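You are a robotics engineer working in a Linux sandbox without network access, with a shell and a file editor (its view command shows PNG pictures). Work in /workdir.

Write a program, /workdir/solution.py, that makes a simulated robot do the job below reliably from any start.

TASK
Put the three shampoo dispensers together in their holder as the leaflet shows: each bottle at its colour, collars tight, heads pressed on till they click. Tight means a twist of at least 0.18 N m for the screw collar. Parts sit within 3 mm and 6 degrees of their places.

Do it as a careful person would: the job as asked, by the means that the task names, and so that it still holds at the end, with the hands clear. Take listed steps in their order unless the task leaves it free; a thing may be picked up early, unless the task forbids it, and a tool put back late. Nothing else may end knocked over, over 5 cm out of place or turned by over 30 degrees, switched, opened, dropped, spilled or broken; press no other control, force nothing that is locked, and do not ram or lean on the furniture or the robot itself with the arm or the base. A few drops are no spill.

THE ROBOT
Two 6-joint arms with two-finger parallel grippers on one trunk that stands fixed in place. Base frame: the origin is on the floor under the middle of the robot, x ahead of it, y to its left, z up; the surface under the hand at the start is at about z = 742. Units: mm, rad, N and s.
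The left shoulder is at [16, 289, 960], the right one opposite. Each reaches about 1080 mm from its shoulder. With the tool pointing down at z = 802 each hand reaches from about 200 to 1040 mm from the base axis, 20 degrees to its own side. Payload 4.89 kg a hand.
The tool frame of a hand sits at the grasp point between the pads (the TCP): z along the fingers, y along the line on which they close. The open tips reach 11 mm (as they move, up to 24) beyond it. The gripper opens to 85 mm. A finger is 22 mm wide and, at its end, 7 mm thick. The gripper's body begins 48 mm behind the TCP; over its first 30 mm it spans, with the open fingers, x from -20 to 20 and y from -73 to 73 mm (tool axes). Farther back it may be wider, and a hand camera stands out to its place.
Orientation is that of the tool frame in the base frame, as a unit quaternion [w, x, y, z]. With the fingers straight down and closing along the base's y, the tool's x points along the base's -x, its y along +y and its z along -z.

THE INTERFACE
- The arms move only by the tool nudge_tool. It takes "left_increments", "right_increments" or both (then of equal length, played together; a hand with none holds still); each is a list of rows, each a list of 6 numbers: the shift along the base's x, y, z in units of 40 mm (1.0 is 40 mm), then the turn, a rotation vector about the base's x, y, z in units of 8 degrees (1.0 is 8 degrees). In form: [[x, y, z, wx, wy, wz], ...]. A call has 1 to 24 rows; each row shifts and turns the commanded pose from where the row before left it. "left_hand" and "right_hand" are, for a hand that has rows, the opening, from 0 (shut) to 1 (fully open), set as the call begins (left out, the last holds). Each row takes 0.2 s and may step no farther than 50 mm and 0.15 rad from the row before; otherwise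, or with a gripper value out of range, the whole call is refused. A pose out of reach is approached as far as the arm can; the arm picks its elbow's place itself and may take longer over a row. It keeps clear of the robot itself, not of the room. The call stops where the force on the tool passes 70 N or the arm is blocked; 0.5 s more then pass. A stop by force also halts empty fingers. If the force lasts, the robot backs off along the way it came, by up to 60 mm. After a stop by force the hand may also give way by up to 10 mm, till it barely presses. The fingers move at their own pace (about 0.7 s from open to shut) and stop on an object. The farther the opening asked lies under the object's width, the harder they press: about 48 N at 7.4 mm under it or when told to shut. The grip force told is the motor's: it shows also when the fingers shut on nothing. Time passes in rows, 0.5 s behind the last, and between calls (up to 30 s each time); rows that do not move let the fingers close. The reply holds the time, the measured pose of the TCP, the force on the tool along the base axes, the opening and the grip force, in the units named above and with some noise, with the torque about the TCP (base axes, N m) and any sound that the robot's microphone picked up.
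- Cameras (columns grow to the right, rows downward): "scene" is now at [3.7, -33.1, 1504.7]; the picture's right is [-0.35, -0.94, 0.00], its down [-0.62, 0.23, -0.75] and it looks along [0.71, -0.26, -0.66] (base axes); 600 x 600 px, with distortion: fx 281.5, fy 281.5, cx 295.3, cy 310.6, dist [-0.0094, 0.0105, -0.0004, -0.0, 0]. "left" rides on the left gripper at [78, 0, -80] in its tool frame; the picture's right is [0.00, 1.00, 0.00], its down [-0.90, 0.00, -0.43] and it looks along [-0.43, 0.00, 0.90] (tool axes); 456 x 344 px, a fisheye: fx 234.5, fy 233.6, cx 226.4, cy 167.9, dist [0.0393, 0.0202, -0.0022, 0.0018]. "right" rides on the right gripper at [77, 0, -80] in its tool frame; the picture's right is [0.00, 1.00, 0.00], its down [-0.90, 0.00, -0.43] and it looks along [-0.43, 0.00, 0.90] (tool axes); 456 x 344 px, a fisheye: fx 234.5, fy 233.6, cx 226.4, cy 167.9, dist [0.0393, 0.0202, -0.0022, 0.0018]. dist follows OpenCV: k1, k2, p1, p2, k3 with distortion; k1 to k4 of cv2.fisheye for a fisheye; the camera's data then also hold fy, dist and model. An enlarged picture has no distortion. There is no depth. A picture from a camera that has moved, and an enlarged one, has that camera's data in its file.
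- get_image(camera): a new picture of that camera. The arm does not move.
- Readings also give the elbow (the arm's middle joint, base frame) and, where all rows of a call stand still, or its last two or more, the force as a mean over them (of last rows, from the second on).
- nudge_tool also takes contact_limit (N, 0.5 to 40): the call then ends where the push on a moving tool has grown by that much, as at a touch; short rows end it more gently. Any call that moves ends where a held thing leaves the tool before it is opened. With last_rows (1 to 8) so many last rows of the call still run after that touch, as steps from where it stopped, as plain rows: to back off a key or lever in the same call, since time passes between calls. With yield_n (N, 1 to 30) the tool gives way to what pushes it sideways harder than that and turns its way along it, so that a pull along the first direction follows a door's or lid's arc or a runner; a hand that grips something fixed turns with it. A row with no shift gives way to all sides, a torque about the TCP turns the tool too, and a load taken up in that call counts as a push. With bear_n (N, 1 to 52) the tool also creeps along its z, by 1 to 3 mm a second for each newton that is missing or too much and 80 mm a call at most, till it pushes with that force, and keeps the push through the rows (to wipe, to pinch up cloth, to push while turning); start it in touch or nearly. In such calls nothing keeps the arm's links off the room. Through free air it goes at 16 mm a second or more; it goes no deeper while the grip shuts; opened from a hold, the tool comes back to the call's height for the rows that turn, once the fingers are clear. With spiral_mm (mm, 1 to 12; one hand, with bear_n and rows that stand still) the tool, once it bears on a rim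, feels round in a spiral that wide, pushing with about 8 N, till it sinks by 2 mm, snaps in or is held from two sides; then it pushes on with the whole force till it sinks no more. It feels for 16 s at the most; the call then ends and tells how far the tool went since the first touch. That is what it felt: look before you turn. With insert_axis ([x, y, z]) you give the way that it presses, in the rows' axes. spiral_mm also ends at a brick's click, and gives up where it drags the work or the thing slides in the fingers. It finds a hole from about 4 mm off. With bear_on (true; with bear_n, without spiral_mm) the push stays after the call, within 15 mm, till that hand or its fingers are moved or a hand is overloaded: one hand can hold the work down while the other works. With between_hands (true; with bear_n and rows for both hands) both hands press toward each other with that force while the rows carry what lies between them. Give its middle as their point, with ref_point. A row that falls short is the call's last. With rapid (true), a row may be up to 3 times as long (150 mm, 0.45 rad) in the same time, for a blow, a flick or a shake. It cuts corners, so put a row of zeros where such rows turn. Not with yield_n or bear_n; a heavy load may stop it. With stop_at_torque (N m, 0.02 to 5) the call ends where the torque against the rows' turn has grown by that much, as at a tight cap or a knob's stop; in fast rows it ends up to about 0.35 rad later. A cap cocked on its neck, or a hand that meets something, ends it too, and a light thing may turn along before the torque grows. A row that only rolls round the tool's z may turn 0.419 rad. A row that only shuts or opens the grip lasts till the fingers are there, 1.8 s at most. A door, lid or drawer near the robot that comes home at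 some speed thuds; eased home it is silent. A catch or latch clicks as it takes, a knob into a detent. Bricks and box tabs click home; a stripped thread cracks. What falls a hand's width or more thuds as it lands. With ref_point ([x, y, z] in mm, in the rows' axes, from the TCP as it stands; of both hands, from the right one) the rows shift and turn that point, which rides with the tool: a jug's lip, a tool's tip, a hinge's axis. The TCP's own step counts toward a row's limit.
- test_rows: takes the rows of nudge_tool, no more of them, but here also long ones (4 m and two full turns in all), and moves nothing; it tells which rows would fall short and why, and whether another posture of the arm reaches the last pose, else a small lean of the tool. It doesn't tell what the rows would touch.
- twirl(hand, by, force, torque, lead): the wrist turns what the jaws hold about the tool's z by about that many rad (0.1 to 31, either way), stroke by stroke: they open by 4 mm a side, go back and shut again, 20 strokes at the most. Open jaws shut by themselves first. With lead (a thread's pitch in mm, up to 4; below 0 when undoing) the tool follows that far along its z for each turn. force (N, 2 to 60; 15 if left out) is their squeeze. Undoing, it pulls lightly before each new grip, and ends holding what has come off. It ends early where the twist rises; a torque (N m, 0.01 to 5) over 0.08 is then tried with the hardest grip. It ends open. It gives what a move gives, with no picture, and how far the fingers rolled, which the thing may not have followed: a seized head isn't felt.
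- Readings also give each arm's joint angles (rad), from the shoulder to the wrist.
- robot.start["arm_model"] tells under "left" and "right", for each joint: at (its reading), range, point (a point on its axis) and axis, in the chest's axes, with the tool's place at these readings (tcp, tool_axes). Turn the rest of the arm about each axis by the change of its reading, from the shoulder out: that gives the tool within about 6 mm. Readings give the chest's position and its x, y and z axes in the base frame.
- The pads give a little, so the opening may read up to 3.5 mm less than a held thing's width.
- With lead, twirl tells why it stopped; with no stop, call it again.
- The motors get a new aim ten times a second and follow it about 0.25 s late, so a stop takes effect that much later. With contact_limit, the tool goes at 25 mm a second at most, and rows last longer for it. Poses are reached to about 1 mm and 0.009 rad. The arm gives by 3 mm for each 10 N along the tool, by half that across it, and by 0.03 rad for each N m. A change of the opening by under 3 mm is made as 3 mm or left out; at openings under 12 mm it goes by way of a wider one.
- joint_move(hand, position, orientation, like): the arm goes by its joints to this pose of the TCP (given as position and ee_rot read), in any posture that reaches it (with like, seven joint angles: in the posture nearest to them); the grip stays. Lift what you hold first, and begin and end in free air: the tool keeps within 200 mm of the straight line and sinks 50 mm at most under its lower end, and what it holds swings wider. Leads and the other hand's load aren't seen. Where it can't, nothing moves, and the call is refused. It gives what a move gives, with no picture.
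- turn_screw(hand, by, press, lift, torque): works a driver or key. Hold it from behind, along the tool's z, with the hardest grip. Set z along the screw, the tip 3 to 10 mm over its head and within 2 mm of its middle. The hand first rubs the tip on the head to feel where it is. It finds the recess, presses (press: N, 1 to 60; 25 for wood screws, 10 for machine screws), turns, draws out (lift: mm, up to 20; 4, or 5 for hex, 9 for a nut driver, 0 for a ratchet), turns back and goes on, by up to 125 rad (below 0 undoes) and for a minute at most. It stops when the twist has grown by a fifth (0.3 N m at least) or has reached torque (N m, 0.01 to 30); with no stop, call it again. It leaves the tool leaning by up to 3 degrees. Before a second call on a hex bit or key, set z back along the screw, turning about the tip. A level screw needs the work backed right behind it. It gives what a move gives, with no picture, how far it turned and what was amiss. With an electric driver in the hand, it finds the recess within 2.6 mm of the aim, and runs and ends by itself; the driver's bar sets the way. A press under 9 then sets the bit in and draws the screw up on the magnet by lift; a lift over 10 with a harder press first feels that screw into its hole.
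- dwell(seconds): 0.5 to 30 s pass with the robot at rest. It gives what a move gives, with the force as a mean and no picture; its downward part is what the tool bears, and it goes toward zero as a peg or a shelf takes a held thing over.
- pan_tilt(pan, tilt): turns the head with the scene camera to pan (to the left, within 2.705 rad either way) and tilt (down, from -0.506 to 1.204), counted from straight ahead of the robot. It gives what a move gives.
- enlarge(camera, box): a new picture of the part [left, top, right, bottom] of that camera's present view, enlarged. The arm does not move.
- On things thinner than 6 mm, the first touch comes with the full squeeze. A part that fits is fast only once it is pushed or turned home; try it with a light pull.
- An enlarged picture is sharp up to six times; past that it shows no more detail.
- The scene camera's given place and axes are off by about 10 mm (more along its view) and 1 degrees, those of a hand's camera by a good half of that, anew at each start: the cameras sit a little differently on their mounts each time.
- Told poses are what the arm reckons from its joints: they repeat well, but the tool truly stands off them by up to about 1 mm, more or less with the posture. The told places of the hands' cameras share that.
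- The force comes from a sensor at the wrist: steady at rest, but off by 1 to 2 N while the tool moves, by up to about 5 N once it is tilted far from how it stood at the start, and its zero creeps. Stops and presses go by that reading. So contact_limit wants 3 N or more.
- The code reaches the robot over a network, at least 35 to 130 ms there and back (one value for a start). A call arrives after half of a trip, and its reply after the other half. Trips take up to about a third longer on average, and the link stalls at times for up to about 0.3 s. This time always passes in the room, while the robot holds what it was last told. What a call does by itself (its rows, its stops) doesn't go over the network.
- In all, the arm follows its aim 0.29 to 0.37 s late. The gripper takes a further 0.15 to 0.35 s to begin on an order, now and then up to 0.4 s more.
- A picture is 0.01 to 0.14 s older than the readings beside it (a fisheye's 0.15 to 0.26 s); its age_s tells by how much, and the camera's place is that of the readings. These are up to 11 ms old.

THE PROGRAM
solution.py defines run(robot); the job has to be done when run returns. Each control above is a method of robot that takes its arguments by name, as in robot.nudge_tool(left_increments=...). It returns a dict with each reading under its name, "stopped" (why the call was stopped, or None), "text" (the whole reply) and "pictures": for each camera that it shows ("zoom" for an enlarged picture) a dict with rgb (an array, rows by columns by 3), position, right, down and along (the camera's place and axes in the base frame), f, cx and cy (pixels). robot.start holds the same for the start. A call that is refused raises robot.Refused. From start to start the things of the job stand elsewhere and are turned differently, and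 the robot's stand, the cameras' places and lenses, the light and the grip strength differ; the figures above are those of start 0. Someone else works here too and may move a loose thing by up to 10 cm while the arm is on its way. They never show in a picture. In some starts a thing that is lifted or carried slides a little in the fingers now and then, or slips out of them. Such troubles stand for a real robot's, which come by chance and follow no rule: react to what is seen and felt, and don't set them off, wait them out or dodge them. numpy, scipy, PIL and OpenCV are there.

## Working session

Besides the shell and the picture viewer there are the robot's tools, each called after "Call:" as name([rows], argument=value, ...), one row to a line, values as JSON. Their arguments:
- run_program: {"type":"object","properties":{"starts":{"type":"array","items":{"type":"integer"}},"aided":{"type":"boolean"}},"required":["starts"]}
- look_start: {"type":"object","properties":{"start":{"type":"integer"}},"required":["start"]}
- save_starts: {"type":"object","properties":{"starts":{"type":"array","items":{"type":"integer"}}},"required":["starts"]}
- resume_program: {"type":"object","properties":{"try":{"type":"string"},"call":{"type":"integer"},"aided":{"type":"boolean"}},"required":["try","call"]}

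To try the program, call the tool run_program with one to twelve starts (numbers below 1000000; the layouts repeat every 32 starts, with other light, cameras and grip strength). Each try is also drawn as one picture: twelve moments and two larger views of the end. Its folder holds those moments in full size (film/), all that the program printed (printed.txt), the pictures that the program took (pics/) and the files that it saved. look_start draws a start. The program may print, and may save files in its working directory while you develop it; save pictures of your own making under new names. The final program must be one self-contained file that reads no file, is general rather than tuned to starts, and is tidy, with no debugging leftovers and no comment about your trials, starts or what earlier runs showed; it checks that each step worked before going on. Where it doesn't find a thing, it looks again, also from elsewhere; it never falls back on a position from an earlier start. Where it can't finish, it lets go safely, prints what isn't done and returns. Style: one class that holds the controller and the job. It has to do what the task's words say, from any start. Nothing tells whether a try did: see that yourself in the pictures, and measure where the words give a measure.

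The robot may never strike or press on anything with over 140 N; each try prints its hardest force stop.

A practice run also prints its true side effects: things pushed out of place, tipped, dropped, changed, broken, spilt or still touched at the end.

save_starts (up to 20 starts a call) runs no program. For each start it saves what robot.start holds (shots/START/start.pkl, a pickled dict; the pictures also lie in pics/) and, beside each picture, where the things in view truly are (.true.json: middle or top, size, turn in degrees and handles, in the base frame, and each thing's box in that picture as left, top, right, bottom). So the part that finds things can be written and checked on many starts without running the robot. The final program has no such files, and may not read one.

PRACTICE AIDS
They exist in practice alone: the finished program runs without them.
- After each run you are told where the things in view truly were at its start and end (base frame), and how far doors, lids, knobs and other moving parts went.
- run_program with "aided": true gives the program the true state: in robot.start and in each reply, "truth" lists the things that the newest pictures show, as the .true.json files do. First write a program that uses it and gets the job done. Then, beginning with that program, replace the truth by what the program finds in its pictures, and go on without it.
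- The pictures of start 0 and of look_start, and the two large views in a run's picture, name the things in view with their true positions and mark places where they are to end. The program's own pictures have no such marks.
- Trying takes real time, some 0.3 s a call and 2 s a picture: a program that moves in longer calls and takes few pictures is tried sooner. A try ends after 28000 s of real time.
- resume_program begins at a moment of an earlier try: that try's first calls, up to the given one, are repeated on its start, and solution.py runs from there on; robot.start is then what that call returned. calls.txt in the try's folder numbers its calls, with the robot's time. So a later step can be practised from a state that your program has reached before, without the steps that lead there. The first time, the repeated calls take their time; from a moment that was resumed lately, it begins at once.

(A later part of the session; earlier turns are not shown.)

```bash
cd /workdir && cat src/a_head.py src/b_shapes.py src/c_arm.py
```

```text
"""Puts three shampoo dispensers together in their holder: bottles, pumps, collars, heads.

Every thing is modelled as a few convex pieces. Their edges are searched for and fitted in the
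pictures, and the same pieces tell what hides what and where the arms must not go.
Lengths are in mm, angles in degrees unless noted, and poses are 4 x 4 matrices in the base frame.
"""
from itertools import islice, permutations, product
from types import SimpleNamespace as Record

import cv2
import numpy as np
from numpy.linalg import inv, norm
from scipy.optimize import least_squares
from scipy.spatial import ConvexHull
from scipy.spatial.transform import Rotation


def pose(shift=(0, 0, 0), turn=(0, 0, 0)):
    """The pose with this position and this rotation vector."""
    matrix = np.eye(4)
    matrix[:3, :3] = cv2.Rodrigues(np.radians(turn))[0]
    matrix[:3, 3] = shift
    return matrix


def raised(height):
    return pose((0, 0, height))


def spun(angle):
    return pose(turn=(0, 0, angle))


def attitude(heading, lean):
    """A tool that points down, leant about its closing line; with lean above 0 its camera is underneath."""
    return spun(heading) @ pose(turn=(0, 180 - lean, 0))


def turn_between(start, end):
    """The rotation vector that takes one pose to another."""
    return Rotation.from_matrix(end[..., :3, :3] @ start[..., :3, :3].swapaxes(-1, -2)).as_rotvec(degrees=True)


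def placed(frame, points):
    """Points given in a frame (or in a stack of frames), as seen from outside it."""
    return np.atleast_2d(points) @ frame[..., :3, :3].swapaxes(-1, -2) + frame[..., None, :3, 3]


def unit(vectors):
    return vectors / (norm(vectors, axis=-1, keepdims=True) + 1e-9)


def grid(half, step):
    """Level offsets that cover a square, the nearest first."""
    line = np.arange(-np.ceil(half / step - 0.5), half / step + 0.5) * step
    points = np.stack(np.meshgrid(line, line, 0.0), -1).reshape(-1, 3)
    return points[np.argsort(norm(points, axis=1), kind="stable")]


def loft(*sections):
    """Corners of a solid through sections (z, radius) or (z, corner radius, half x, half y)."""
    angles = np.radians(np.arange(3.75, 360, 7.5))
    circle = np.c_[np.cos(angles), np.sin(angles)]
    rings = [(circle * r + np.sign(circle) * (np.array(half or r) - r), z) for z, r, *half in sections]
    return np.unique(np.vstack([np.insert(ring, 2, z, axis=1) for ring, z in rings]), axis=0)


def block(xs, ys, zs):
    return np.array(list(product(xs, ys, zs)), float)


def ring(radius, z, facing=1):
    """A circle drawn on a face that looks up or down."""
    angles = np.radians(np.arange(0, 360, 7.5))
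    return np.c_[radius * np.cos(angles), radius * np.sin(angles), 0 * angles + z], (0, 0, facing)


def patch(frame, half_x, half_y):
    """A rectangle drawn in the xy plane of a frame."""
    return placed(frame, block((-half_x, half_x), (-half_y, half_y), [0])[[0, 1, 3, 2]]), frame[:3, 2]


def model(pieces, marks=(), step=3, crisp=True, shown=0.6, **facts):
    """A shape: the planes of its pieces, fewer planes that bound them, and points along its edges.

    marks are outlines drawn on its faces; without crisp, they are the only edges to be trusted.
    """
    sides = [attitude(a, lean)[:3, 2] for a in range(0, 360, 45) for lean in (0, 45, 90, 135, 180)]
    planes, bounds, edges = [], [], []
    for corners in pieces:
        hull = ConvexHull(corners)
        planes.append(np.unique(hull.equations.round(4), axis=0))
        ways = np.unique(np.vstack([sides, planes[-1][:0 if len(planes[-1]) > 8 else 8, :3]]).round(4), axis=0)
        bounds.append(np.c_[ways, -(corners @ ways.T).max(0)])
        for face, (triangle, beside) in enumerate(zip(hull.simplices, hull.neighbors)):
            for k, other in enumerate(beside):
                normals = hull.equations[[face, other], :3]
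                if crisp and other > face and normals[0] @ normals[1] < 0.9999:
                    edges.append((*corners[np.delete(triangle, k)], *normals))
    for line, normal in marks:
        edges += [(a, b, normal, normal) for a, b in zip(line, np.roll(line, 1, axis=0))]
    samples = []
    for a, b, first, second in edges:
        count = int(np.ceil(norm(b - a) / step))
        samples += [(a + (b - a) * (i + 0.5) / count, (b - a) / count, first, second) for i in range(count)]
    samples, corners = np.array(samples), np.vstack(pieces)
    skin = samples[np.unique((samples[:, 0] / 15).round(), axis=0, return_index=True)[1], 0]
    middle = np.array([0, 0, corners[:, 2].max() / 2])
    return Record(planes=planes, bounds=bounds, samples=samples, corners=corners, skin=skin, middle=middle,
                  radius=norm(corners - middle, axis=1).max(), step=step, shown=shown, **facts)


HANDS = {"left": 1, "right": -1}
HUES = {"pink": 320, "blue": 215, "yellow": 53}
POCKETS = {"pink": -82, "blue": 0, "yellow": 82}
HEADINGS = np.arange(0, 360, 15)
LEANS = np.array([-55, -45, -35, -25, -12, 0, 12, 25, 35, 45, 55, 65])
UPRIGHT = (0, 0, 0)

# spots: points that show a colour (None: the thing's own); shown: the share of them that has to be seen.
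# rests: the ways it can lie, upright first, as (x, y, z turns; the turn about the vertical after which it looks the same).
# bands: where it may be gripped, as (lowest and highest free level, width, headings or None for all).
# seat: its height over the thing below when set on; depth: how far it dips over or into that thing.
# play: about how far off its seat it may stand (three shifts, three turns).
BOTTLE = model(
    [loft((0, 8.3, 24.2, 24.2), (3, 8.3, 24.9, 24.9), (96.6, 8.3, 24.9, 24.9), (100.5, 8.3, 23.8, 23.8),
          (102.5, 8.2, 22.5, 22.5), (107.1, 13.6)), loft((107.1, 13.6), (123.2, 13.6), (124, 12.7))],
    [ring(9.6, 124), ring(8.05, 122.5)]
    + [patch(spun(a) @ pose((0, -25.1, 67.4), (90, 0, 0)), 15.1, 22.05) for a in range(0, 360, 90)],
    step=4, name="bottle", spots=[((x, y, 98), None) for x in (-14, 14) for y in (-14, 14)],
    rests=[(UPRIGHT, 90), ((0, 90, 0), 360)], bands=[(80, 44, 50, (0, 90, 180, 270)), (109, 128, 27, None)],
    seat=10, depth=30, play=(1, 1, 0.5, 0, 0, 3))
PUMP = model(
    [loft((0, 3.55), (78, 3.55)), loft((78, 3.55), (86, 7.5), (112, 7.5)), loft((112, 13), (114, 13)),
     loft((114, 6), (142.8, 6), (144, 4.8))],
    name="pump", spots=[((0, 0, z), None) for z in (95, 130)],
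    rests=[(UPRIGHT, 0), ((0, 85, 0), 360)], bands=[(120, 142, 12, None)],
    seat=12, depth=112, play=(1, 1, 0.5, 0, 0, 0))
COLLAR = model(
    [loft((0, 18.17), (17, 18.17), (18, 17.2))], [ring(6.85, 18), ring(14.5, 0, -1)],
    name="collar", spots=[((0, 0, 9), None)],
    rests=[(UPRIGHT, 0), ((0, 90, 0), 360), ((0, 180, 0), 0)], bands=[(3, 15, 36, None)],
    seat=108, depth=36, play=(1, 1, 4, 0, 0, 0))
HEAD = model(
    [loft((0, 12.5), (20, 12.55), (22, 10.55)),
     loft(*[(17.05 + side * z, r, 15.4 + r, 2.95 + r) for z, r in ((3.4, 0.4), (3, 1.1), (2.3, 1.5)) for side in (-1, 1)])
     + (17, 0, 0)],
    name="head", spots=[((0, 0, 14), None), ((26, 0, 17), None)],
    rests=[(UPRIGHT, 360), ((90, 14, 0), 360), ((-90, 14, 0), 360), ((180, 0, 0), 360)],
    bands=[(4, 18, 25, (345, 0, 15, 165, 180, 195))], seat=131, depth=13, play=(1, 1, 4, 4, 4, 3))
ORDER = BOTTLE, PUMP, COLLAR, HEAD
HOLDER = model(
    [block((-125, 125), (-45, 45), (0, 40))],
    [patch(pose((x, y, 40.3)), 27, 5) for x in POCKETS.values() for y in (-36, 36)],
    step=4, crisp=False, shown=0.45, name="holder", rests=[(UPRIGHT, 360)],
    spots=[((x, y, 40), colour) for colour, x in POCKETS.items() for y in (-36, 36)])
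LEAFLET = model(
    [np.r_[block((-210, 210), (-96, -93), [3]), block((-210, 210), (55, 58), [265])], block((-210, 210), (-96, 96), (0, 3))]
    + [np.r_[block((x, x + 3), (-93, 85), [3]), block((x, x + 3), [23], [204])] for x in (-128, 125)],
    step=10, name="leaflet", spots=[], rests=[(UPRIGHT, 360)])
TRAY = model(
    [loft((0, 10, 130, 160), (14, 10, 130, 160))], step=10, name="tray", rests=[(UPRIGHT, 180)],
    spots=[(way * (130 + out, 160 + out, 0), shade) for way in grid(1, 1)[1:] for out, shade in ((-22, "dark"), (22, "light"))])
RIM = model([block((-130, 130), (side * 155, side * 160), (0, 14)) for side in (-1, 1)]
            + [block((side * 125, side * 130), (-160, 160), (0, 14)) for side in (-1, 1)], step=100)
SOCKET = model([loft((0, 8.5), (55, 8.5))])
FINGER = model([block((-11.5, 11.5), (-0.5, 8), (-38, 1)),
                np.r_[block((-12, 12), (0, 14), [-20]), block((-20, 20), (-12, 30), [-62])]])
# The wall at the end of the bench, with its drawers and switches, as it stands to the leaflet.
WALL = model([block((-900, -585), (-900, 900), (0, 1200)), block((-900, -450), (185, 900), (250, 680)),
              block((-900, -500), (-220, 120), (520, 800))], step=500)


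class Assembler:
    """The controller and the job. A step that fails raises RuntimeError and is tried anew."""

    ARM_BASE = np.array([60, 420, 960.2])
    PARKED = np.array([(0, 0.1, 0.45, 0, 0, 0)])
    MATCH = 0.52            # share of a model's edges that a picture has to bear out
    STAND_OFF = 60          # from where a hand looks at what it is about to grip
    LIFT = 72               # how far a part is lifted straight up
    HOVER = 14              # gap under a part before it is lowered
    THREAD_PITCH = 3
    COLLAR_HOME = 111       # a tight collar's foot over its bottle's
    TIGHT = 0.18            # N m
    PRESS_LIMIT = 55        # N, the most that a head is pressed with before it clicks
    PRESS_HOME = 30         # N, what it is pressed home with after that

    def __init__(self, robot):
        self.robot = robot
        self.reading = dict(robot.start)
        self.lens = robot.start["pictures"]
        self.mount = {hand: inv(self.tool(hand)) @ self.camera_pose(self.lens[hand]) for hand in HANDS}
        self.mount_error = {camera: np.eye(4) for camera in self.lens}
        self.table = 742.0
        self.holder, self.leaflet = self.new(HOLDER), self.new(LEAFLET)
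        self.trays = [self.new(TRAY) for _ in range(2)]
        self.parts = [self.new(BOTTLE, colour) for colour in HUES]
        self.parts += [self.new(*kind) for kind in ((PUMP, "white"), (COLLAR, "black"), (HEAD, "white")) for _ in HUES]
        self.fixtures = []
        self.held = None
        self.active, self.way_out = None, None
        self.clicks = 0
        self.setbacks = 0
        self.chance = np.random.default_rng(0)

    # ---------------------------------------------------------------- what is known of the things

    @staticmethod
    def new(shape, colour=None, at=None):
        """A thing. stack: the colour of the dispenser it is set into; fast: it needs no more work there."""
        return Record(shape=shape, colour=colour, pose=at, stack=None, fast=False, fallen=False, last_seen=None,
                      view=None)

    def known(self, but=()):
        things = [self.holder, self.leaflet, *self.parts, *self.fixtures]
        return [thing for thing in things if thing.pose is not None and not any(thing is other for other in but)]

    def stacked(self, colour=None):
        """The parts set into one dispenser, or into any, from the bottom up."""
        return [part for part in self.parts if part.stack and colour in (None, part.stack)]

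    @staticmethod
    def middle(thing):
        return placed(thing.pose, thing.shape.middle)[0]

    @staticmethod
    def carry(things, to):
        """Moves things as one body, so that the first comes to a pose."""
        for thing in things[1:]:
            thing.pose = to @ inv(things[0].pose) @ thing.pose
        things[0].pose = to

    @staticmethod
    def level(frame, position=None):
        """A pose stood exactly upright, where it is or at another position."""
        return pose(frame[:3, 3] if position is None else position, (0, 0, np.degrees(np.arctan2(frame[1, 0], frame[0, 0]))))

    @staticmethod
    def rests(shape):
        """The poses in which a shape lies with its middle over the origin, each with its period."""
        found = []
        for (x, y, z), period in shape.rests:
            turned = spun(z) @ pose(turn=(0, y, 0)) @ pose(turn=(x, 0, 0)) @ pose(-shape.middle)
            found.append((raised(-placed(turned, shape.corners)[:, 2].min()) @ turned, period))
        return found

    def ground(self, point):
        """The point of the table or tray under a point."""
        on_tray = any((abs(placed(inv(tray.pose), point)[0, :2]) < (130, 160)).all()
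                      for tray in self.trays if tray.pose is not None)
        return np.r_[point[:2], self.table + 4 * on_tray]

    @staticmethod
    def distance(points, things, within=110):
        """About how far each point is from the nearest of the things."""
        gaps = np.full(len(points), float(within))
        for thing in things:
            local = placed(inv(thing.pose), points)
            near = ((local > thing.shape.corners.min(0) - within) & (local < thing.shape.corners.max(0) + within)).all(1)
            for planes in thing.shape.bounds:
                gaps[near] = np.minimum(gaps[near], (local[near] @ planes[:, :3].T + planes[:, 3]).max(1))
        return gaps

    # ---------------------------------------------------------------- the arms' geometry

    @staticmethod
    def tip(opening):
        """How far the finger tips reach beyond the TCP."""
        return np.sqrt(57.15 ** 2 - (opening / 2 - 5) ** 2) - 32.5

    def joints(self, hand, tools):
        """Swing, shoulder, elbow, pitch, tilt and roll (rad, as of a left arm) for tool poses; out of reach, stretched."""
        mirror = np.diag([1, HANDS[hand], 1, 1])
        x, y, z, tcp = np.moveaxis((mirror @ tools.reshape(-1, 4, 4) @ mirror)[:, :3], -1, 0)
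        wrist = tcp - 242 * z - self.ARM_BASE
        with np.errstate(invalid="ignore"):
            swing = np.arctan2(wrist[:, 1], wrist[:, 0]) + np.arcsin(134 / norm(wrist[:, :2], axis=1))
            out = np.c_[np.cos(swing), np.sin(swing), 0 * swing]
            side = np.cross((0, 0, 1), out)
            link = unit(np.cross(z, side))
            far, high = ((wrist - 100 * link) * out).sum(1), (wrist - 100 * link)[:, 2]
            elbow = np.arccos(np.minimum((far ** 2 + high ** 2 - 425 ** 2 - 392 ** 2) / (2 * 425 * 392), 1))
        shoulder = np.arctan2(far, high) - np.arctan2(392 * np.sin(elbow), 425 + 392 * np.cos(elbow))
        return np.c_[swing, shoulder, elbow, np.arctan2(link[:, 2], (link * out).sum(1)),
                     np.arcsin((z * side).sum(1)), np.arctan2(-(link * y).sum(1), -(link * x).sum(1))]

    def posture(self, hand, joints):
        """The tool poses at these joint angles, and the centres and radii of balls that cover the arm."""
        cos, sin = np.cos(joints.T)[..., None], np.sin(joints.T)[..., None]
        up, bend = np.array([0, 0, 1]), joints[:, 1:2] + joints[:, 2:3]
        out = np.hstack([cos[0], sin[0], 0 * cos[0]])
        side = np.cross(up, out)
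        elbow = self.ARM_BASE + 425 * (out * sin[1] + up * cos[1])
        forearm = 392 * (out * np.sin(bend) + up * np.cos(bend))
        link = out * cos[3] + up * sin[3]
        z = (out * sin[3] - up * cos[3]) * cos[4] + side * sin[4]
        x = -link * cos[5] - np.cross(link, z) * sin[5]
        wrist = elbow + forearm - 134 * side + 100 * link
        tools = np.tile(np.eye(4), (len(joints), 1, 1))
        tools[:, :3] = np.stack([x, np.cross(z, x), z, wrist + 242 * z], -1)
        centres = [elbow + forearm * k / 8 - 10 * side for k in range(9)]
        centres += [elbow - 140 * side, elbow + forearm - 70 * side, wrist - 100 * link, wrist]
        mirror = np.diag([1, HANDS[hand], 1, 1])
        return mirror @ tools @ mirror, np.stack(centres, 1) @ mirror[:3, :3], np.r_[62, [54] * 7, 60, 75, 60, 64, 64]

    def fingers(self, tool, opening):
        return [self.new(FINGER, at=tool @ spun(a) @ pose((0, opening / 2, self.tip(opening)))) for a in (0, 180)]

    def gripper(self, opening):
        """Balls (x, y, z, radius) that cover the gripper and its camera, in the tool frame."""
        tip, pad = self.tip(opening), opening / 2
        finger = [(x, pad + 4, tip - z, 5) for x in (-7, 7) for z in (4, 12)]
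        finger += [(0, pad + 6, tip - 24, 13), (0, pad + 10, tip - 42, 17), (0, pad / 2 + 28, tip - 62, 24)]
        body = [(0, 0, -85, 46), (0, 0, -130, 60), (0, 0, -180, 54), (48, 0, -98, 22), (83, 0, -91, 36)]
        return np.vstack([finger, np.multiply(finger, (1, -1, 1, 1)), body])

    def crowding(self, hand, joints, opening, but=(), laden=False):
        """How near the arm comes to things at each set of joint angles; infinite where it would touch."""
        balls = self.gripper(opening)
        if self.held:
            but = (*but, self.held.part)
        if laden:
            balls = np.vstack([balls, np.insert(placed(self.held.grip, self.held.part.shape.skin), 3, 9, axis=1)])
        tools, arm, radii = self.posture(hand, joints)
        centres, radii = np.hstack([arm, placed(tools, balls[:, :3])]), np.r_[radii, balls[:, 3]]
        gaps = self.distance(centres.reshape(-1, 3), self.known(but)).reshape(centres.shape[:2])
        other = next(name for name in HANDS if name != hand)
        resting = placed(self.tool(other), [(0, 0, -40), (0, 0, -140), (0, 0, -240), (90, 0, -100), (100, 0, -240)])
        floor = self.table + (280 if self.leaflet.pose is None else 0)
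        gaps = np.min([gaps, centres[..., 2] - floor, norm(centres[:, :, None] - resting, axis=3).min(2) - 85], 0) - radii
        return np.where(gaps > 0, 0.3 * np.exp(-abs(gaps) / (3 + radii / 6)), np.inf).sum(1)

    def strain(self, hand, tools, opening, but=(), laden=False):
        """How near each tool pose comes to things and to the arm's limits; infinite where it can't be taken."""
        joints = self.joints(hand, tools)
        usable = ((joints > (-1.6, -1.2, 0.22, -0.95, -1.1, -2.95)) & (joints < (1.6, 1.9, 2.3, 1.25, 1.1, 2.95))).all(1)
        costs = np.where(usable, 3 * np.maximum(0.55 - joints[:, 2], 0) + 3 * np.maximum(abs(joints[:, 5]) - 2.7, 0), np.inf)
        costs[usable] += self.crowding(hand, joints[usable], opening, but, laden)
        return costs

    def effort(self, hand, tools):
        """A small cost for changing hands and for turning the tool far."""
        return 0.3 * (hand != self.active) + norm(turn_between(self.tool(hand), tools), axis=1) / 250

    def varied(self, costs):
        """Costs with some chance added after setbacks, so that a step is not tried the same way again."""
        return costs + self.chance.random(costs.shape) * self.setbacks / 2

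    # ---------------------------------------------------------------- moving

    def call(self, control, **arguments):
        try:
            reply = getattr(self.robot, control)(**arguments)
        except self.robot.Refused as refusal:
            raise RuntimeError(f"{control} was refused: {refusal}") from refusal
        self.reading.update(reply)
        self.clicks += "snap" in str(reply.get("heard"))
        if self.held:
            self.held.part.pose = self.tool(self.held.hand) @ self.held.grip
        return reply

    def tool(self, hand):
        turn = Rotation.from_quat(np.roll(self.reading[hand + "_ee_rot"], -1))
        return pose(self.reading[hand + "_position"], turn.as_rotvec(degrees=True))

    def opening(self, hand):
        return self.reading[hand + "_gripper_width"]

    def carries(self, hand):
        return bool(self.held) and self.held.hand == hand

    def play(self, hand, path, opening=None, still=0, **options):
        """Moves a hand by the steps between the poses of a path; returns the last reply."""
        path = np.array([*path, *[path[-1]] * still])
        rows = np.c_[np.diff(path[:, :3, 3], axis=0) / 40, turn_between(path[:-1], path[1:]) / 8].round(6).tolist()
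        if opening is not None and not self.carries(hand):
            options[hand + "_hand"] = float(np.clip(opening / 85, 0, 1))
        for first in range(0, len(rows), 24):
            reply = self.call("nudge_tool", **{hand + "_increments": rows[first:first + 24]}, **options)
            self.check_hold()
            if reply["stopped"]:
                break
        return reply

    def line(self, hand, goal, step=25, start=None, **options):
        """Moves a hand straight to a pose, or by as much as that lies from the given start."""
        start = self.tool(hand) if start is None else start
        shift, turn = (goal - start)[:3, 3], turn_between(start, goal)
        shares = np.linspace(0, 1, int(max(norm(shift) / step, norm(turn) / 6)) + 2)
        about = pose(-start[:3, 3]) @ start
        return self.play(hand, [pose(start[:3, 3] + shift * k, turn * k) @ about for k in shares], **options)

    def shift(self, hand, by, **options):
        return self.line(hand, pose(by), start=np.eye(4), **options)

    def settle(self, hand, goal, **options):
        """Moves a hand straight through free air to a pose, and shifts it till its tips or its load's foot are there."""
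        point, tolerance = (self.held.grip, 0.7) if self.held else (raised(20), 1.2)
        stopped = self.line(hand, goal, still=1, **options)["stopped"]
        for _ in range(3):
            miss = ((goal - self.tool(hand)) @ point)[:3, 3]
            if stopped or norm(miss) > 5:
                raise RuntimeError(f"the {hand} hand did not get to its place")
            if norm(miss * (1, 1, 0.5)) < tolerance:
                break
            stopped = self.shift(hand, miss, still=1)["stopped"]

    def grip(self, hand, opening):
        return self.play(hand, [np.eye(4)], opening, still=1)

    def route(self, hand, goal, opening):
        """A free way to a tool pose, led by the joints; the arm lifts at either end and swings aside as far as it must."""
        ends = self.joints(hand, np.array([self.tool(hand), goal]))
        best, least, (swing, shoulder) = None, np.inf, np.eye(6)[:2]
        heights = (0, 0.05, 0.12, 0.2, 0.32, 0.5)
        for *lifts, aside in sorted(product(heights, heights, (0, -0.12, -0.25, 0.15)), key=lambda way: norm(way, 1)):
            detour = 3 * (sum(lifts) + abs(aside))
            if detour > least:
                break
            first, last = ends - np.outer(lifts, shoulder)
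            stops = [ends[0], first, (first + last) / 2 + aside * swing, last, ends[1]]
            legs = [np.linspace(a, b, int(np.ceil(norm((b - a) * (80, 70, 40, 25, 25, 18)))), False)
                    for a, b in zip(stops, stops[1:])]
            path = np.vstack([*legs, ends[1]])
            costs = self.crowding(hand, path, opening, laden=self.carries(hand))
            leaving = min(np.isfinite(costs).argmax(), len(legs[0]) + 1)
            cost = detour + costs[leaving:].sum() / 8
            if cost < least:
                best, least = path, cost
        if best is None:
            raise RuntimeError(f"there is no free way for the {hand} hand")
        return self.posture(hand, best)[0]

    def travel(self, hand, goal, opening=None):
        """Takes a hand round whatever is in the way to a pose, after parking the other one."""
        self.withdraw()
        if self.active != hand:
            self.park()
        self.active = hand
        path = self.route(hand, goal, max(self.opening(hand), opening or 0))
        rows = [path[0]]
        for here, ahead in zip(path, path[1:]):
            if norm((ahead - rows[-1])[:3, 3]) > 44 or norm(turn_between(rows[-1], ahead)) > 8.3:
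                rows.append(here)
        if self.play(hand, [*rows, goal], opening, still=2)["stopped"] or norm((goal - self.tool(hand))[:3, 3]) > 10:
            raise RuntimeError(f"the {hand} hand was held up on its way")

    def withdraw(self):
        """Backs the working hand out of where it has reached in: upward with a part, else along its opened fingers."""
        opening, self.way_out = self.way_out, None
        if opening is None:
            return
        if self.held:
            self.shift(self.active, (0, 0, max(self.held.clear - self.held.part.pose[2, 3], 0)), step=12)
        else:
            self.grip(self.active, opening)
            self.shift(self.active, -self.STAND_OFF * self.tool(self.active)[:3, 2], step=15, still=2)

    def park(self):
        """Lifts the working hand high over the bench, out of the head's view and of the other hand's way."""
        if self.active:
            self.travel(self.active, self.posture(self.active, self.PARKED)[0][0])
        self.active = None

    def raise_hands(self):
        for self.active in HANDS:
            self.shift(self.active, (0, 0, max(self.table + 360 - self.tool(self.active)[2, 3], 0)), step=40)
            self.park()
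```

```bash
cd /workdir && cat src/d_vision.py src/e_find.py; cat dev.py; cat ed.py lg tr
```

```text
    # ---------------------------------------------------------------- reading pictures

    @staticmethod
    def camera_pose(picture):
        axes = Rotation.from_matrix(np.c_[picture["right"], picture["down"], picture["along"]])
        return pose(picture["position"], axes.as_rotvec(degrees=True))

    def look(self, camera, point, radius):
        """An enlarged picture of what lies within a radius of a point."""
        lens = self.lens[camera]
        centre, size = np.array([lens["cx"], lens["cy"]]), np.array(lens["rgb"].shape[1::-1])
        if camera == "scene":
            x, y, z = local = point - lens["position"]
            self.call("pan_tilt", pan=float(np.arctan2(y, x)), tilt=float(min(np.arctan2(-z, np.hypot(x, y)), 1.2)))
            self.call("dwell", seconds=0.5)
            half = lens["f"] * radius / norm(local)
        else:
            local = placed(inv(self.tool(camera) @ self.mount[camera] @ self.mount_error[camera]), point)[0]
            centre = centre + lens["f"] * np.arccos(unit(local)[2]) * unit(local[:2])
            half = lens["f"] * np.arctan(radius / norm(local))
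        half = int(np.clip(half, 36, size.min() / 2 - 1))
        centre = np.clip(centre, half, size - 1 - half).astype(int)
        reply = self.call("enlarge", camera=camera, box=np.r_[centre - half, centre + half].tolist())
        return self.make_view(camera, reply["pictures"]["zoom"], point)

    def make_view(self, camera, picture, aim):
        """A picture with its camera, its colours, its field of edge directions and the fingers that stand in it."""
        rgb = cv2.GaussianBlur(np.asarray(picture["rgb"], np.float32), (0, 0), 0.9)
        dx, dy = (cv2.Scharr(rgb, cv2.CV_32F, k, 1 - k, scale=1 / 32) for k in (1, 0))
        field = np.dstack([(dx * dx - dy * dy).sum(2), (2 * dx * dy).sum(2), (dx * dx + dy * dy).sum(2)])
        fingers = self.fingers(self.tool(camera), self.opening(camera)) if camera in HANDS else []
        cast = np.median((rgb + 1) / (rgb.mean(2, keepdims=True) + 1), axis=(0, 1))
        return Record(camera=camera, told=self.camera_pose(picture), f=picture["f"], size=np.array(rgb.shape[1::-1]),
                      centre=np.array([picture["cx"], picture["cy"]]), aim=aim, fingers=fingers, field=field,
                      hsv=cv2.cvtColor(cv2.blur(rgb / cast, (3, 3)), cv2.COLOR_RGB2HSV),
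                      grain=12 * np.percentile(field[..., 2], 20) + 0.5)

    def eye(self, view):
        return view.told @ self.mount_error[view.camera]

    def project(self, view, points):
        eye = self.eye(view).astype(np.float32)
        local = (points.astype(np.float32) - eye[:3, 3]) @ eye[:3, :3]
        return local[..., :2] / np.maximum(local[..., 2:], 1) * np.float32(view.f) + view.centre.astype(np.float32)

    def sample(self, view, image, points):
        """The values of an image where a table of points appears."""
        return cv2.remap(image, self.project(view, points), None, cv2.INTER_LINEAR)

    @staticmethod
    def in_sight(points, eye, things, margin=1):
        """Which points can be seen from the eye past these things, each taken larger by the margin."""
        free = np.ones(len(points), bool)
        for thing in things:
            local = placed(inv(thing.pose), np.vstack([points, eye]))
            starts, rays = local[:-1], local[-1] - local[:-1]
            near = norm(np.cross(starts - thing.shape.middle, unit(rays)), axis=1) < thing.shape.radius
            for planes in thing.shape.planes if near.any() else ():
                slope = rays[near] @ planes[:, :3].T + 1e-9
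                cut = -(starts[near] @ planes[:, :3].T + planes[:, 3] - margin) / slope
                enter, leave = np.where(slope < 0, cut, 0).max(1), np.where(slope > 0, cut, 1).min(1)
                free[near] &= np.maximum(enter, 0) >= leave
        return free

    def outline(self, thing, eye):
        """Points and pieces of line along the edges that a thing turns to the eye."""
        points, lines, first, second = (thing.shape.samples @ thing.pose[:3, :3].T).swapaxes(0, 1)
        points = points + thing.pose[:3, 3]
        front, back = (((eye - points) * normal).sum(1) > 0 for normal in (first, second))
        bend = (first * second).sum(1)
        drawn = bend > 0.9999
        keep = (front != back) | front & (drawn | (bend < 0.85))
        keep[keep] = self.in_sight((points + 2 * first * drawn[:, None])[keep], eye, [thing], -0.3)
        return points[keep], lines[keep]

    def seen_edges(self, things, view):
        """The edges of things in a view: points, the way across each, their lengths, and the share in sight."""
        eye = self.eye(view)[:3, 3]
        outlines = [self.outline(thing, eye) for thing in things]
        points, lines = (np.vstack(part) for part in zip(*outlines))
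        across = np.cross(lines, unit(points - eye))
        pixels = self.project(view, points)
        seen = ((pixels > 3) & (pixels < view.size - 4)).all(1)
        seen &= self.in_sight(points, eye, self.known(things) + view.fingers)
        if len(things) > 1:
            seen &= self.in_sight(points, eye, things, -0.3)
        length = norm(across, axis=1)
        return points[seen], unit(across[seen]), length[seen], length[seen].sum() / length[:len(outlines[0][0])].sum()

    def edge_weights(self, view, points, across):
        """What to multiply the edge field by to get the strength of edges that run as these do."""
        along = np.cross(across, unit(points - self.eye(view)[:3, 3]))
        x, y = unit(self.project(view, points + along) - self.project(view, points)).T
        return np.c_[y * y - x * x, -2 * x * y]

    def match(self, view, points, across, blur):
        """How far across each model edge the picture has an edge, and how sure that is."""
        pixel = norm(points.mean(0) - self.eye(view)[:3, 3]) / view.f
        blur = max(blur, 0.9 * pixel, 0.2)
        offsets = np.arange(-3 * blur, 3.01 * blur, 3 * blur / np.ceil(4 * blur / pixel))
        field = self.sample(view, view.field, points[:, None] + offsets[:, None] * across[:, None])
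        power = np.maximum((field[..., :2] * self.edge_weights(view, points, across)[:, None]).sum(2), 0)
        before, at, after = power[:, :-2], power[:, 1:-1], power[:, 2:]
        peak = (at > before) & (at >= after)
        where = offsets[1:-1] + peak * (offsets[1] - offsets[0]) * (after - before) / (4 * at - 2 * before - 2 * after + 1e-6)
        weight = peak * at ** 2 / (at ** 2 + view.grain ** 2) * np.exp(-0.5 * (where / blur) ** 2)
        return (weight * where).sum(1) / (weight.sum(1) + 1e-9), weight.max(1), blur

    def fit(self, things, views, spread, tries=1, axes=np.eye(4), blur=None):
        """Moves things as one body till their edges lie on those of the views; returns the share that do.

        Where that is too small for a match, the things stay where they were.
        spread: how far off the pose may be (three shifts, three turns), in the base's or the given axes.
        tries: from how many poses within that spread the fit sets out.
        blur: how far from its place an edge is looked for at first.
        """
        frame = pose(self.middle(things[0]) - axes[:3, 3]) @ axes
        starts = [inv(frame) @ thing.pose for thing in things]
        spread = np.maximum(spread, 1e-3)
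        blurs = np.r_[np.geomspace(blur or 0.7 * things[0].shape.step, 0.25, 8), 0.2, 0.2]

        def apply(change):
            for thing, start in zip(things, starts):
                thing.pose = frame @ pose(change[:3], change[3:]) @ start

        results = []
        for attempt in range(tries):
            change = self.chance.normal(size=6) * spread * (attempt > 1)
            for blur in blurs[4 * (attempt == 1):]:
                apply(change)
                normal, gradient, found, total = np.diag(spread ** -2), -change / spread ** 2, 0, 1e-9
                for view in views:
                    points, across, length, share = self.seen_edges(things, view)
                    if len(points) < 12:
                        continue
                    offset, sure, width = self.match(view, points, across, blur)
                    lever = np.radians(np.cross(points - self.middle(things[0]), across))
                    rows = np.c_[across @ frame[:3, :3], lever @ frame[:3, :3]]
                    weighted = rows.T * (60 * sure * length / length.sum() / width ** 2)
                    normal, gradient = normal + weighted @ rows, gradient + weighted @ offset
                    found, total = found + sure @ length, total + length.sum() * max(1, 0.2 / share)
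                change = change + np.linalg.solve(normal, gradient)
            results.append((found / total - 0.003 * norm(change / spread) ** 2, change))
        score, change = max(results, key=lambda result: result[0])
        apply(change * (score > self.MATCH))
        return score

    def colour_share(self, thing, view, shifts=np.zeros((1, 3))):
        """The share of a thing's spots that show its colours, for each shift of the thing."""
        if not thing.shape.spots:
            return np.ones(len(shifts))
        spots, colours = zip(*thing.shape.spots)
        values = self.sample(view, view.hsv, placed(thing.pose, np.array(spots))[:, None] + shifts)
        level, good = values[..., 2].mean(0), []
        for colour, (hue, saturation, value) in zip(colours, values.swapaxes(1, 2)):
            colour = colour or thing.colour
            if colour in HUES:
                good.append((abs((hue - HUES[colour] + 180) % 360 - 180) < 30) & (saturation > 0.17))
            else:
                good.append({"white": (value > 60) & (saturation < 0.35), "black": (value < 150) & (value * saturation < 40),
                             "dark": value < 0.87 * level, "light": value > 1.05 * level}[colour])
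        return np.mean(good, axis=0)

    def candidates(self, thing, view, centre, half, rests):
        """Poses round a centre, resting in one of the given ways, whose outlines the view bears out best."""
        shape, eye = thing.shape, self.eye(view)[:3, 3]
        distance = norm(centre - eye)
        field = cv2.GaussianBlur(view.field, (0, 0), max(0.3 * shape.step * view.f / distance, 0.6))
        field = field[..., :2] / (field[..., 2:] + view.grain)
        tile = 2 * half / (2 * np.ceil(half / (0.35 * distance) - 0.5) + 1)
        shifts, found = grid(tile / 2, shape.step), []
        for corner, (rest, period) in product(centre + grid(half - 1, tile), rests):
            for yaw in np.linspace(0, period, int(np.radians(period) * shape.radius / shape.step / 2.2) + 1, False):
                probe = Record(shape=shape, colour=thing.colour, pose=pose(corner, (0, 0, yaw)) @ rest)
                tried = shifts[self.colour_share(probe, view, shifts) > shape.shown]
                if not len(tried):
                    continue
                points, lines = self.outline(probe, eye)
                across = np.cross(lines, unit(points - eye))
                run = np.cumsum(norm(across, axis=1))
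                chosen = np.searchsorted(run, (np.arange(60) + 0.5) / 60 * run[-1])
                weights = self.edge_weights(view, points[chosen], unit(across[chosen]))
                values = self.sample(view, field, np.float32(points[chosen]) + np.float32(tried[:, None]))
                scores = values.reshape(len(tried), -1) @ weights.ravel() / 60
                found += [(scores[k], tried[k], probe.pose) for k in np.argsort(-scores)[:60] if scores[k] > 0.2]
        best = []
        for score, shift, start in sorted(found, key=lambda entry: -entry[0]):
            trial = pose(shift) @ start
            close = [other for other in best if norm(placed(trial - other, shape.middle)) < 2.5 * shape.step]
            if len(close) < 2 and all(norm((trial - other)[:3, :3]) > 0.6 for other in close):
                best.append(trial)
                yield trial

    # ---------------------------------------------------------------- finding things

    def detect(self, thing, views, half, rough=False):
        """Searches views for a thing, round the points they aim at. rough: heights and camera aren't well known."""
        shape, whole = thing.shape, [thing] + self.stacked() * (thing is self.holder)
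        tilt = 8 if thing.fallen else 1 if rough else 0.3
        spread = (20, 20, 20 if rough else 6 if thing.fallen else 1, tilt, tilt, 10)
        rests = self.rests(shape)[:None if thing.fallen else 1]
        rivals = self.trays if shape is TRAY else [] if shape is HOLDER else [self.holder, *self.parts]
        rivals = [other for other in rivals if other is not thing and other.pose is not None]

        def likely(trial):
            if shape is LEAFLET:
                return trial[:3, 1] @ self.holder.pose[:3, 1] > 0.5
            return self.distance(placed(trial, shape.middle), rivals)[0] > 3

        best, found = self.MATCH, thing.pose
        for view in views:
            centre, eye = self.ground(view.aim), self.eye(view)[:3, 3]
            for trial in islice(filter(likely, self.candidates(thing, view, centre, half, rests)), 8):
                spot = np.r_[placed(trial, shape.middle)[0, :2], centre[2]]
                self.carry(whole, pose((spot - eye) * (self.ground(spot) - spot)[2] / (spot - eye)[2]) @ trial)
                score = self.fit(whole, [view], spread) - max(0.6 - self.seen_edges(whole, view)[3], 0)
                score -= max(shape.shown + 0.1 - self.colour_share(thing, view)[0], 0)
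                if score > best and likely(thing.pose):
                    best, found, thing.view = score, thing.pose, view
        self.carry(whole, found)
        return best > self.MATCH

    def vantages(self, hand, point, distance):
        """Tool poses from which the hand's camera has a point in clear view, the camera's poses, and their costs."""
        tools = np.array([attitude(heading, lean) for heading in HEADINGS for lean in LEANS[LEANS < 40]])
        tools[:, :3, 3] = point - placed(tools @ self.mount[hand], np.array([0, -0.1 * distance, distance]))[:, 0]
        eyes, costs = tools @ self.mount[hand], self.strain(hand, tools, 85, laden=self.carries(hand))
        costs[(tools[:, 2, 3] < self.table + (340 if self.carries(hand) else 205)) | (tools[:, 0, 3] < 400)] = np.inf
        around = point + grid(distance / 8, distance / 8) + (0, 0, 25)
        for k in np.flatnonzero(np.isfinite(costs) & (self.leaflet.pose is not None)):
            costs[k] += 6 * np.mean(~self.in_sight(around, eyes[k, :3, 3], [self.leaflet]))
        return tools, eyes, self.varied(costs)

    def views(self, point, reach, count):
        """Pictures of what lies within reach of a point, taken from above by the hands, each from another side."""
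        stations = [(self.tool(hand) @ self.mount[hand])[:3, 3] for hand in HANDS]
        for _ in range(count):
            choices = []
            for hand in HANDS:
                tools, eyes, costs = self.vantages(hand, point, max(1.4 * reach, 460 if self.carries(hand) else 330))
                costs += 3 * (1 + eyes[:, 2, 2]) + self.effort(hand, tools)
                for station in stations:
                    costs += 2 * np.exp(-norm(eyes[:, :3, 3] - station, axis=1) / 120)
                choices.append((costs.min(), hand, tools[costs.argmin()]))
            cost, hand, tool = min(choices)
            if np.isfinite(cost):
                self.travel(hand, tool, 85)
                stations.append((tool @ self.mount[hand])[:3, 3])
                yield self.look(hand, point, reach)

    def seek(self, thing, centre, half, looks=2, rough=False):
        """Looks with the hands for a thing round a centre."""
        views = self.views(self.ground(centre) + thing.shape.middle, half + thing.shape.radius, looks)
        return any(self.detect(thing, [view], half, rough) for view in views)

    def calibrate(self, hand):
        """Finds how a hand's camera sits on its mount, and the holder, from views of the holder's stripes."""
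        centre = placed(self.holder.pose, np.array([0, 0, 40]))[0]
        tools, eyes, costs = (np.concatenate(both) for both in zip(*(self.vantages(hand, centre, d) for d in (250, 330))))
        usable = costs < costs.min() + 0.7 + self.setbacks / 4
        tools, eyes = tools[usable], eyes[usable]
        if len(tools) < 7:
            raise RuntimeError(f"the {hand} camera cannot be brought to the holder")
        traits, chosen = np.c_[eyes[:, :3, 3] / 150, eyes[:, :3, 0]], [eyes[:, 2, 2].argmin()]
        while len(chosen) < 7:
            chosen.append(norm(traits[:, None] - traits[chosen], axis=2).min(1).argmax())
        sightings, stripes = [], HOLDER.samples[::4, 0]
        for tool in tools[chosen][self.joints(hand, tools[chosen])[:, 5].argsort()]:
            self.travel(hand, tool, 85)
            view = self.look(hand, centre, 160)
            self.detect(self.holder, [view], 70, rough=True)
            if self.fit([self.holder], [view], (5, 5, 8, 2, 2, 2), tries=12) > 0.75:
                sightings.append((view, self.project(view, placed(self.holder.pose, stripes))))
                self.table = self.holder.pose[2, 3]
        start = self.level(self.holder.pose)

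        def misfit(change):
            self.mount_error[hand] = pose(change[:3], change[3:6])
            self.holder.pose = start @ pose(change[6:9], (0, 0, change[9]))
            errors = [self.project(view, placed(self.holder.pose, stripes)) - seen for view, seen in sightings]
            return np.r_[np.ravel(errors), change[:6] / (4, 4, 8, 0.6, 0.6, 0.6)]

        errors = misfit(least_squares(lambda change: misfit(change - 100), np.full(10, 100.0), loss="soft_l1", diff_step=1e-4).x - 100)
        if len(sightings) < 5 or np.percentile(abs(errors), 95) > 2.5:
            raise RuntimeError("the views of the holder do not agree")
        self.table = self.holder.pose[2, 3]

    def place_wall(self, gap):
        """Puts the wall where it belongs to the leaflet, but no nearer than the gap to the arms as they are parked."""
        wall = self.new(WALL, at=self.level(self.leaflet.pose))
        for hand in HANDS:
            _, (centres,), radii = self.posture(hand, self.PARKED)
            wall.pose = wall.pose @ pose((min(0, *self.distance(centres, [wall]) - radii - gap), 0, 0))
        self.fixtures = [wall]

    def find_bench(self):
        """Finds about where the holder and the leaflet stand; the leaflet, as the highest thing, with two cameras."""
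        ahead = placed(spun(np.degrees(self.robot.start["head pan, tilt"][0])), (830, 0, self.table))[0]
        if not any(self.spot(self.holder, centre, 200) or self.seek(self.holder, centre, 200, 1, rough=True)
                   for centre in ahead + grid(220, 220)[[0, 1, 4, 0, 2, 3]]):
            raise RuntimeError("the holder is not to be seen")
        for centre in placed(self.holder.pose, grid(120, 120) + (0, 260, 0)):
            if self.spot(self.leaflet, centre, 160):
                self.place_wall(30)
                face, self.leaflet.pose = placed(self.leaflet.pose, (0, -70, 130))[0], None
                if any(self.detect(self.leaflet, [view], 170, rough=True) for view in self.views(face, 370, 2)):
                    return self.place_wall(25)
        raise RuntimeError("the leaflet is not to be seen")

    def find_parts(self):
        """Finds the leaflet again, now with a calibrated camera, the trays in front of it and the parts on them."""
        self.detect(self.leaflet, [self.leaflet.view], 170)
        self.place_wall(5)
        for tray, side in zip(self.trays, (-1, 1)):
            if not any(self.seek(tray, centre, 90) for centre in placed(self.leaflet.pose, grid(130, 130) + (300 * side, -280, 0))):
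                raise RuntimeError("a tray is not to be seen")
        self.fixtures += [self.new(RIM, at=tray.pose) for tray in self.trays]
        for part in self.parts:
            if self.detect(part, [tray.view for tray in self.trays], 200) and part.shape is PUMP:
                self.fixtures.append(self.new(SOCKET, at=part.pose))

    def spot(self, thing, centre, half):
        """Looks with the head for a thing round a centre."""
        view = self.look("scene", self.ground(centre) + thing.shape.middle, half + 0.8 * thing.shape.radius)
        return self.detect(thing, [view], half, rough=True)



# ======== development hooks (not part of the program) ========
import time, pickle, traceback, builtins
np.set_printoptions(precision=1, suppress=True, linewidth=220)
cv2.setNumThreads(1)
def true_thing(t):
    n = t['name']
    sh = {'bottle holder': HOLDER, 'dip pump': PUMP, 'screw collar': COLLAR, 'pump head': HEAD, 'bottle tray': TRAY, 'pump tray': TRAY, 'dispenser leaflet': LEAFLET}.get(n, BOTTLE if n.endswith('pump bottle') else None)
    return sh
class Dev(Assembler):
    def __init__(s, robot):
        super().__init__(robot); s.f = open('log.txt', 'w'); s.n = 0; s.depth = 0; s.t0 = time.time(); s.truth = {}; s.pk = open('views.pkl', 'wb'); s.quiet = 0
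    def log(s, *a):
        builtins.print(f'{s.n:4d} {s.reading["time_s"]:5.0f} ' + ' ' * s.depth, *a, file=s.f, flush=True)
    def call(s, control, **k):
        s.n += 1
        r = super().call(control, **k)
        if r.get('truth'): s.truth = r['truth']
        if control == 'nudge_tool':
            h = 'left' if 'left_increments' in k else 'right'; rows = np.array(k[h + '_increments'])
            extra = [l for l in r['text'].split('\n') if not l.startswith(('left_', 'right_', 'chest', 'head pan', 'time_s')) and 'joints allow' not in l]
            o = ' '.join(f'{a.replace(h, "")}={b * (85 if "hand" in a else 1):.3g}' for a, b in k.items() if 'incr' not in a and a != 'insert_axis')
            s.log('~', h[0], len(rows), rows.sum(0) * np.repeat((40, 8), 3), o, 'p', np.array(r[h + '_position']), 'F', np.array(r.get(h + '_mean force', r[h + '_contact_force'])), 'T', list(map(float, r[h + '_ft_torque'])), 'w', r[h + '_gripper_width'], 'g', r[h + '_grasp_force'], ('!! ' + ' | '.join(extra).split('; the commanded')[0]) if extra else '')
        return r
    def state(s):
        return dict(things=[(t.shape.name if hasattr(t.shape, 'name') else [k for k in ('RIM', 'SOCKET', 'WALL') if globals()[k] is t.shape][0], t.colour, t.pose, t.stack, t.fallen) for t in [s.holder, s.leaflet, *s.trays, *s.parts, *s.fixtures]], err=dict(s.mount_error), fast=[t.fast for t in [s.holder, s.leaflet, *s.trays, *s.parts]], active=s.active, held=s.held and (s.held.hand, [p is s.held.part for p in s.parts].index(True), s.held.grip), table=s.table, reading={k: v for k, v in s.reading.items() if k not in ('pictures', 'truth', 'text')})
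    def make_view(s, camera, picture, aim):
        v = super().make_view(camera, picture, aim); v.n = s.n
        pickle.dump(dict(n=s.n, hand=camera, pic={k: x for k, x in picture.items() if k != 'rgb'}, aim=aim, truth=s.truth, **s.state()), s.pk); s.pk.flush()
        return v
    def err(s, t):
        if t.pose is None: return 'none'
        m = s.middle(t) + (t.pose[:3, 0] * 10.5 if t.shape is HEAD else 0)
        T = [x for x in s.truth if true_thing(x) is t.shape]
        txt = f'{s.middle(t)} yaw {np.degrees(np.arctan2(t.pose[1, 0], t.pose[0, 0])):.1f} tilt {np.degrees(np.arccos(min(1, t.pose[2, 2]))):.1f}'
        if T:
            x = min(T, key=lambda x: norm(m - x['centre'])); txt += f' ERR {m - x["centre"]} true yaw {x["yaw"]} tilt {x["tilt"]}'
        return txt
    def fit(s, things, views, *a, **k):
        m = s.middle(things[0]); P = things[0].pose; r = super().fit(things, views, *a, **k)
        if s.quiet: s.scores.append(f'{r:.2f}'[1:])
        else: s.log('fit', things[0].shape.name, len(things), [v.n for v in views], f'{r:.2f} share {s.seen_edges(things[:1], views[-1])[3]:.2f} moved', s.middle(things[0]) - m, turn_between(P, things[0].pose), s.err(things[0]))
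        return r
    def detect(s, thing, views, *a, **k):
        s.quiet = 1; s.scores = []; r = super().detect(thing, views, *a, **k); s.quiet = 0
        s.log('detect', thing.shape.name, [v.n for v in views], *sorted(s.scores)[::-1][:4], s.err(thing)); return r
def traced(name):
    f = getattr(Assembler, name)
    def g(s, *a, **k):
        s.log('>', name, *[x if isinstance(x, str) else x.shape.name for x in a if isinstance(x, str) or hasattr(getattr(x, 'shape', 0), 'name')], f'[{time.time() - s.t0:.0f}s cpu {time.process_time():.0f}]'); s.depth += 1
        try: return f(s, *a, **k)
        except RuntimeError as e:
            if not hasattr(e, 'told'): s.log('!! TROUBLE', e); e.told = 1; pickle.dump(s.state(), open(f'state{s.n}.pkl', 'wb'))
            raise
        finally:
            s.depth -= 1
            if name == 'calibrate': M = s.mount_error[a[0]]; s.log('mount', M[:3, 3], turn_between(np.eye(4), M) * 10, s.err(s.holder))
    setattr(Dev, name, g)
for _n in 'find_bench find_parts let_go calibrate seek stopover find_holder install pick put tighten press recover hunt inspect'.split():
    if hasattr(Assembler, _n): traced(_n)
def run(robot):
    d = Dev(robot)
    try: d.run()
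    except Exception: d.log('!! CRASH', traceback.format_exc()); builtins.print('CRASH')
    finally: d.log('END', f'[{time.time() - d.t0:.0f}s cpu {time.process_time():.0f}]')
import glob
def sub(a,b,count=1):
    hits=[f for f in sorted(glob.glob('/workdir/src/*.py')) if a in open(f).read()]
    n=sum(open(f).read().count(a) for f in hits)
    assert n>=1 and (count==0 or n==count),(n,a)
    for f in hits:
        s=open(f).read(); open(f,'w').write(s.replace(a,b))
def redef(name,text):
    import re
    for f in sorted(glob.glob('/workdir/src/*.py')):
        s=open(f).read(); m=re.search(r'(    @staticmethod\n)?    def '+name+r'\(.*?\n\n(?=    def |    @|    # --|\n|\Z)',s,re.S)
        if m: open(f,'w').write(s[:m.start()]+(text.strip('\n')+'\n\n' if text else '')+s[m.end():]); return
    raise KeyError(name)
#!/bin/bash
# lg run start from to [grep -v pattern]
awk -v a=$3 -v b=$4 '$1+0>=a && $1+0<=b' runs/$(printf %03d $1)_start$2/log.txt | grep -v "${5:-^$}" | sed 's/  */ /g; s/\[ /[/g; s/\. / /g; s/\.\]/]/g; s/ \]/]/g' | cut -c1-${W:-230}
#!/bin/bash
# tr run : troubles
for d in runs/$(printf %03d $1)_*; do echo "${d#*start}: $(grep -a 'TROUBLE\|CRASH\|heard: [^s]\|out of reach\|END' $d/log.txt | sed 's/  */ /g; s/!! TROUBLE//; s/~.*!!//' | awk '{n=$1; $1="";$2=""; if ($0!=p) printf "%s%s;", n, substr($0,2,60); p=$0}')"; done
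```

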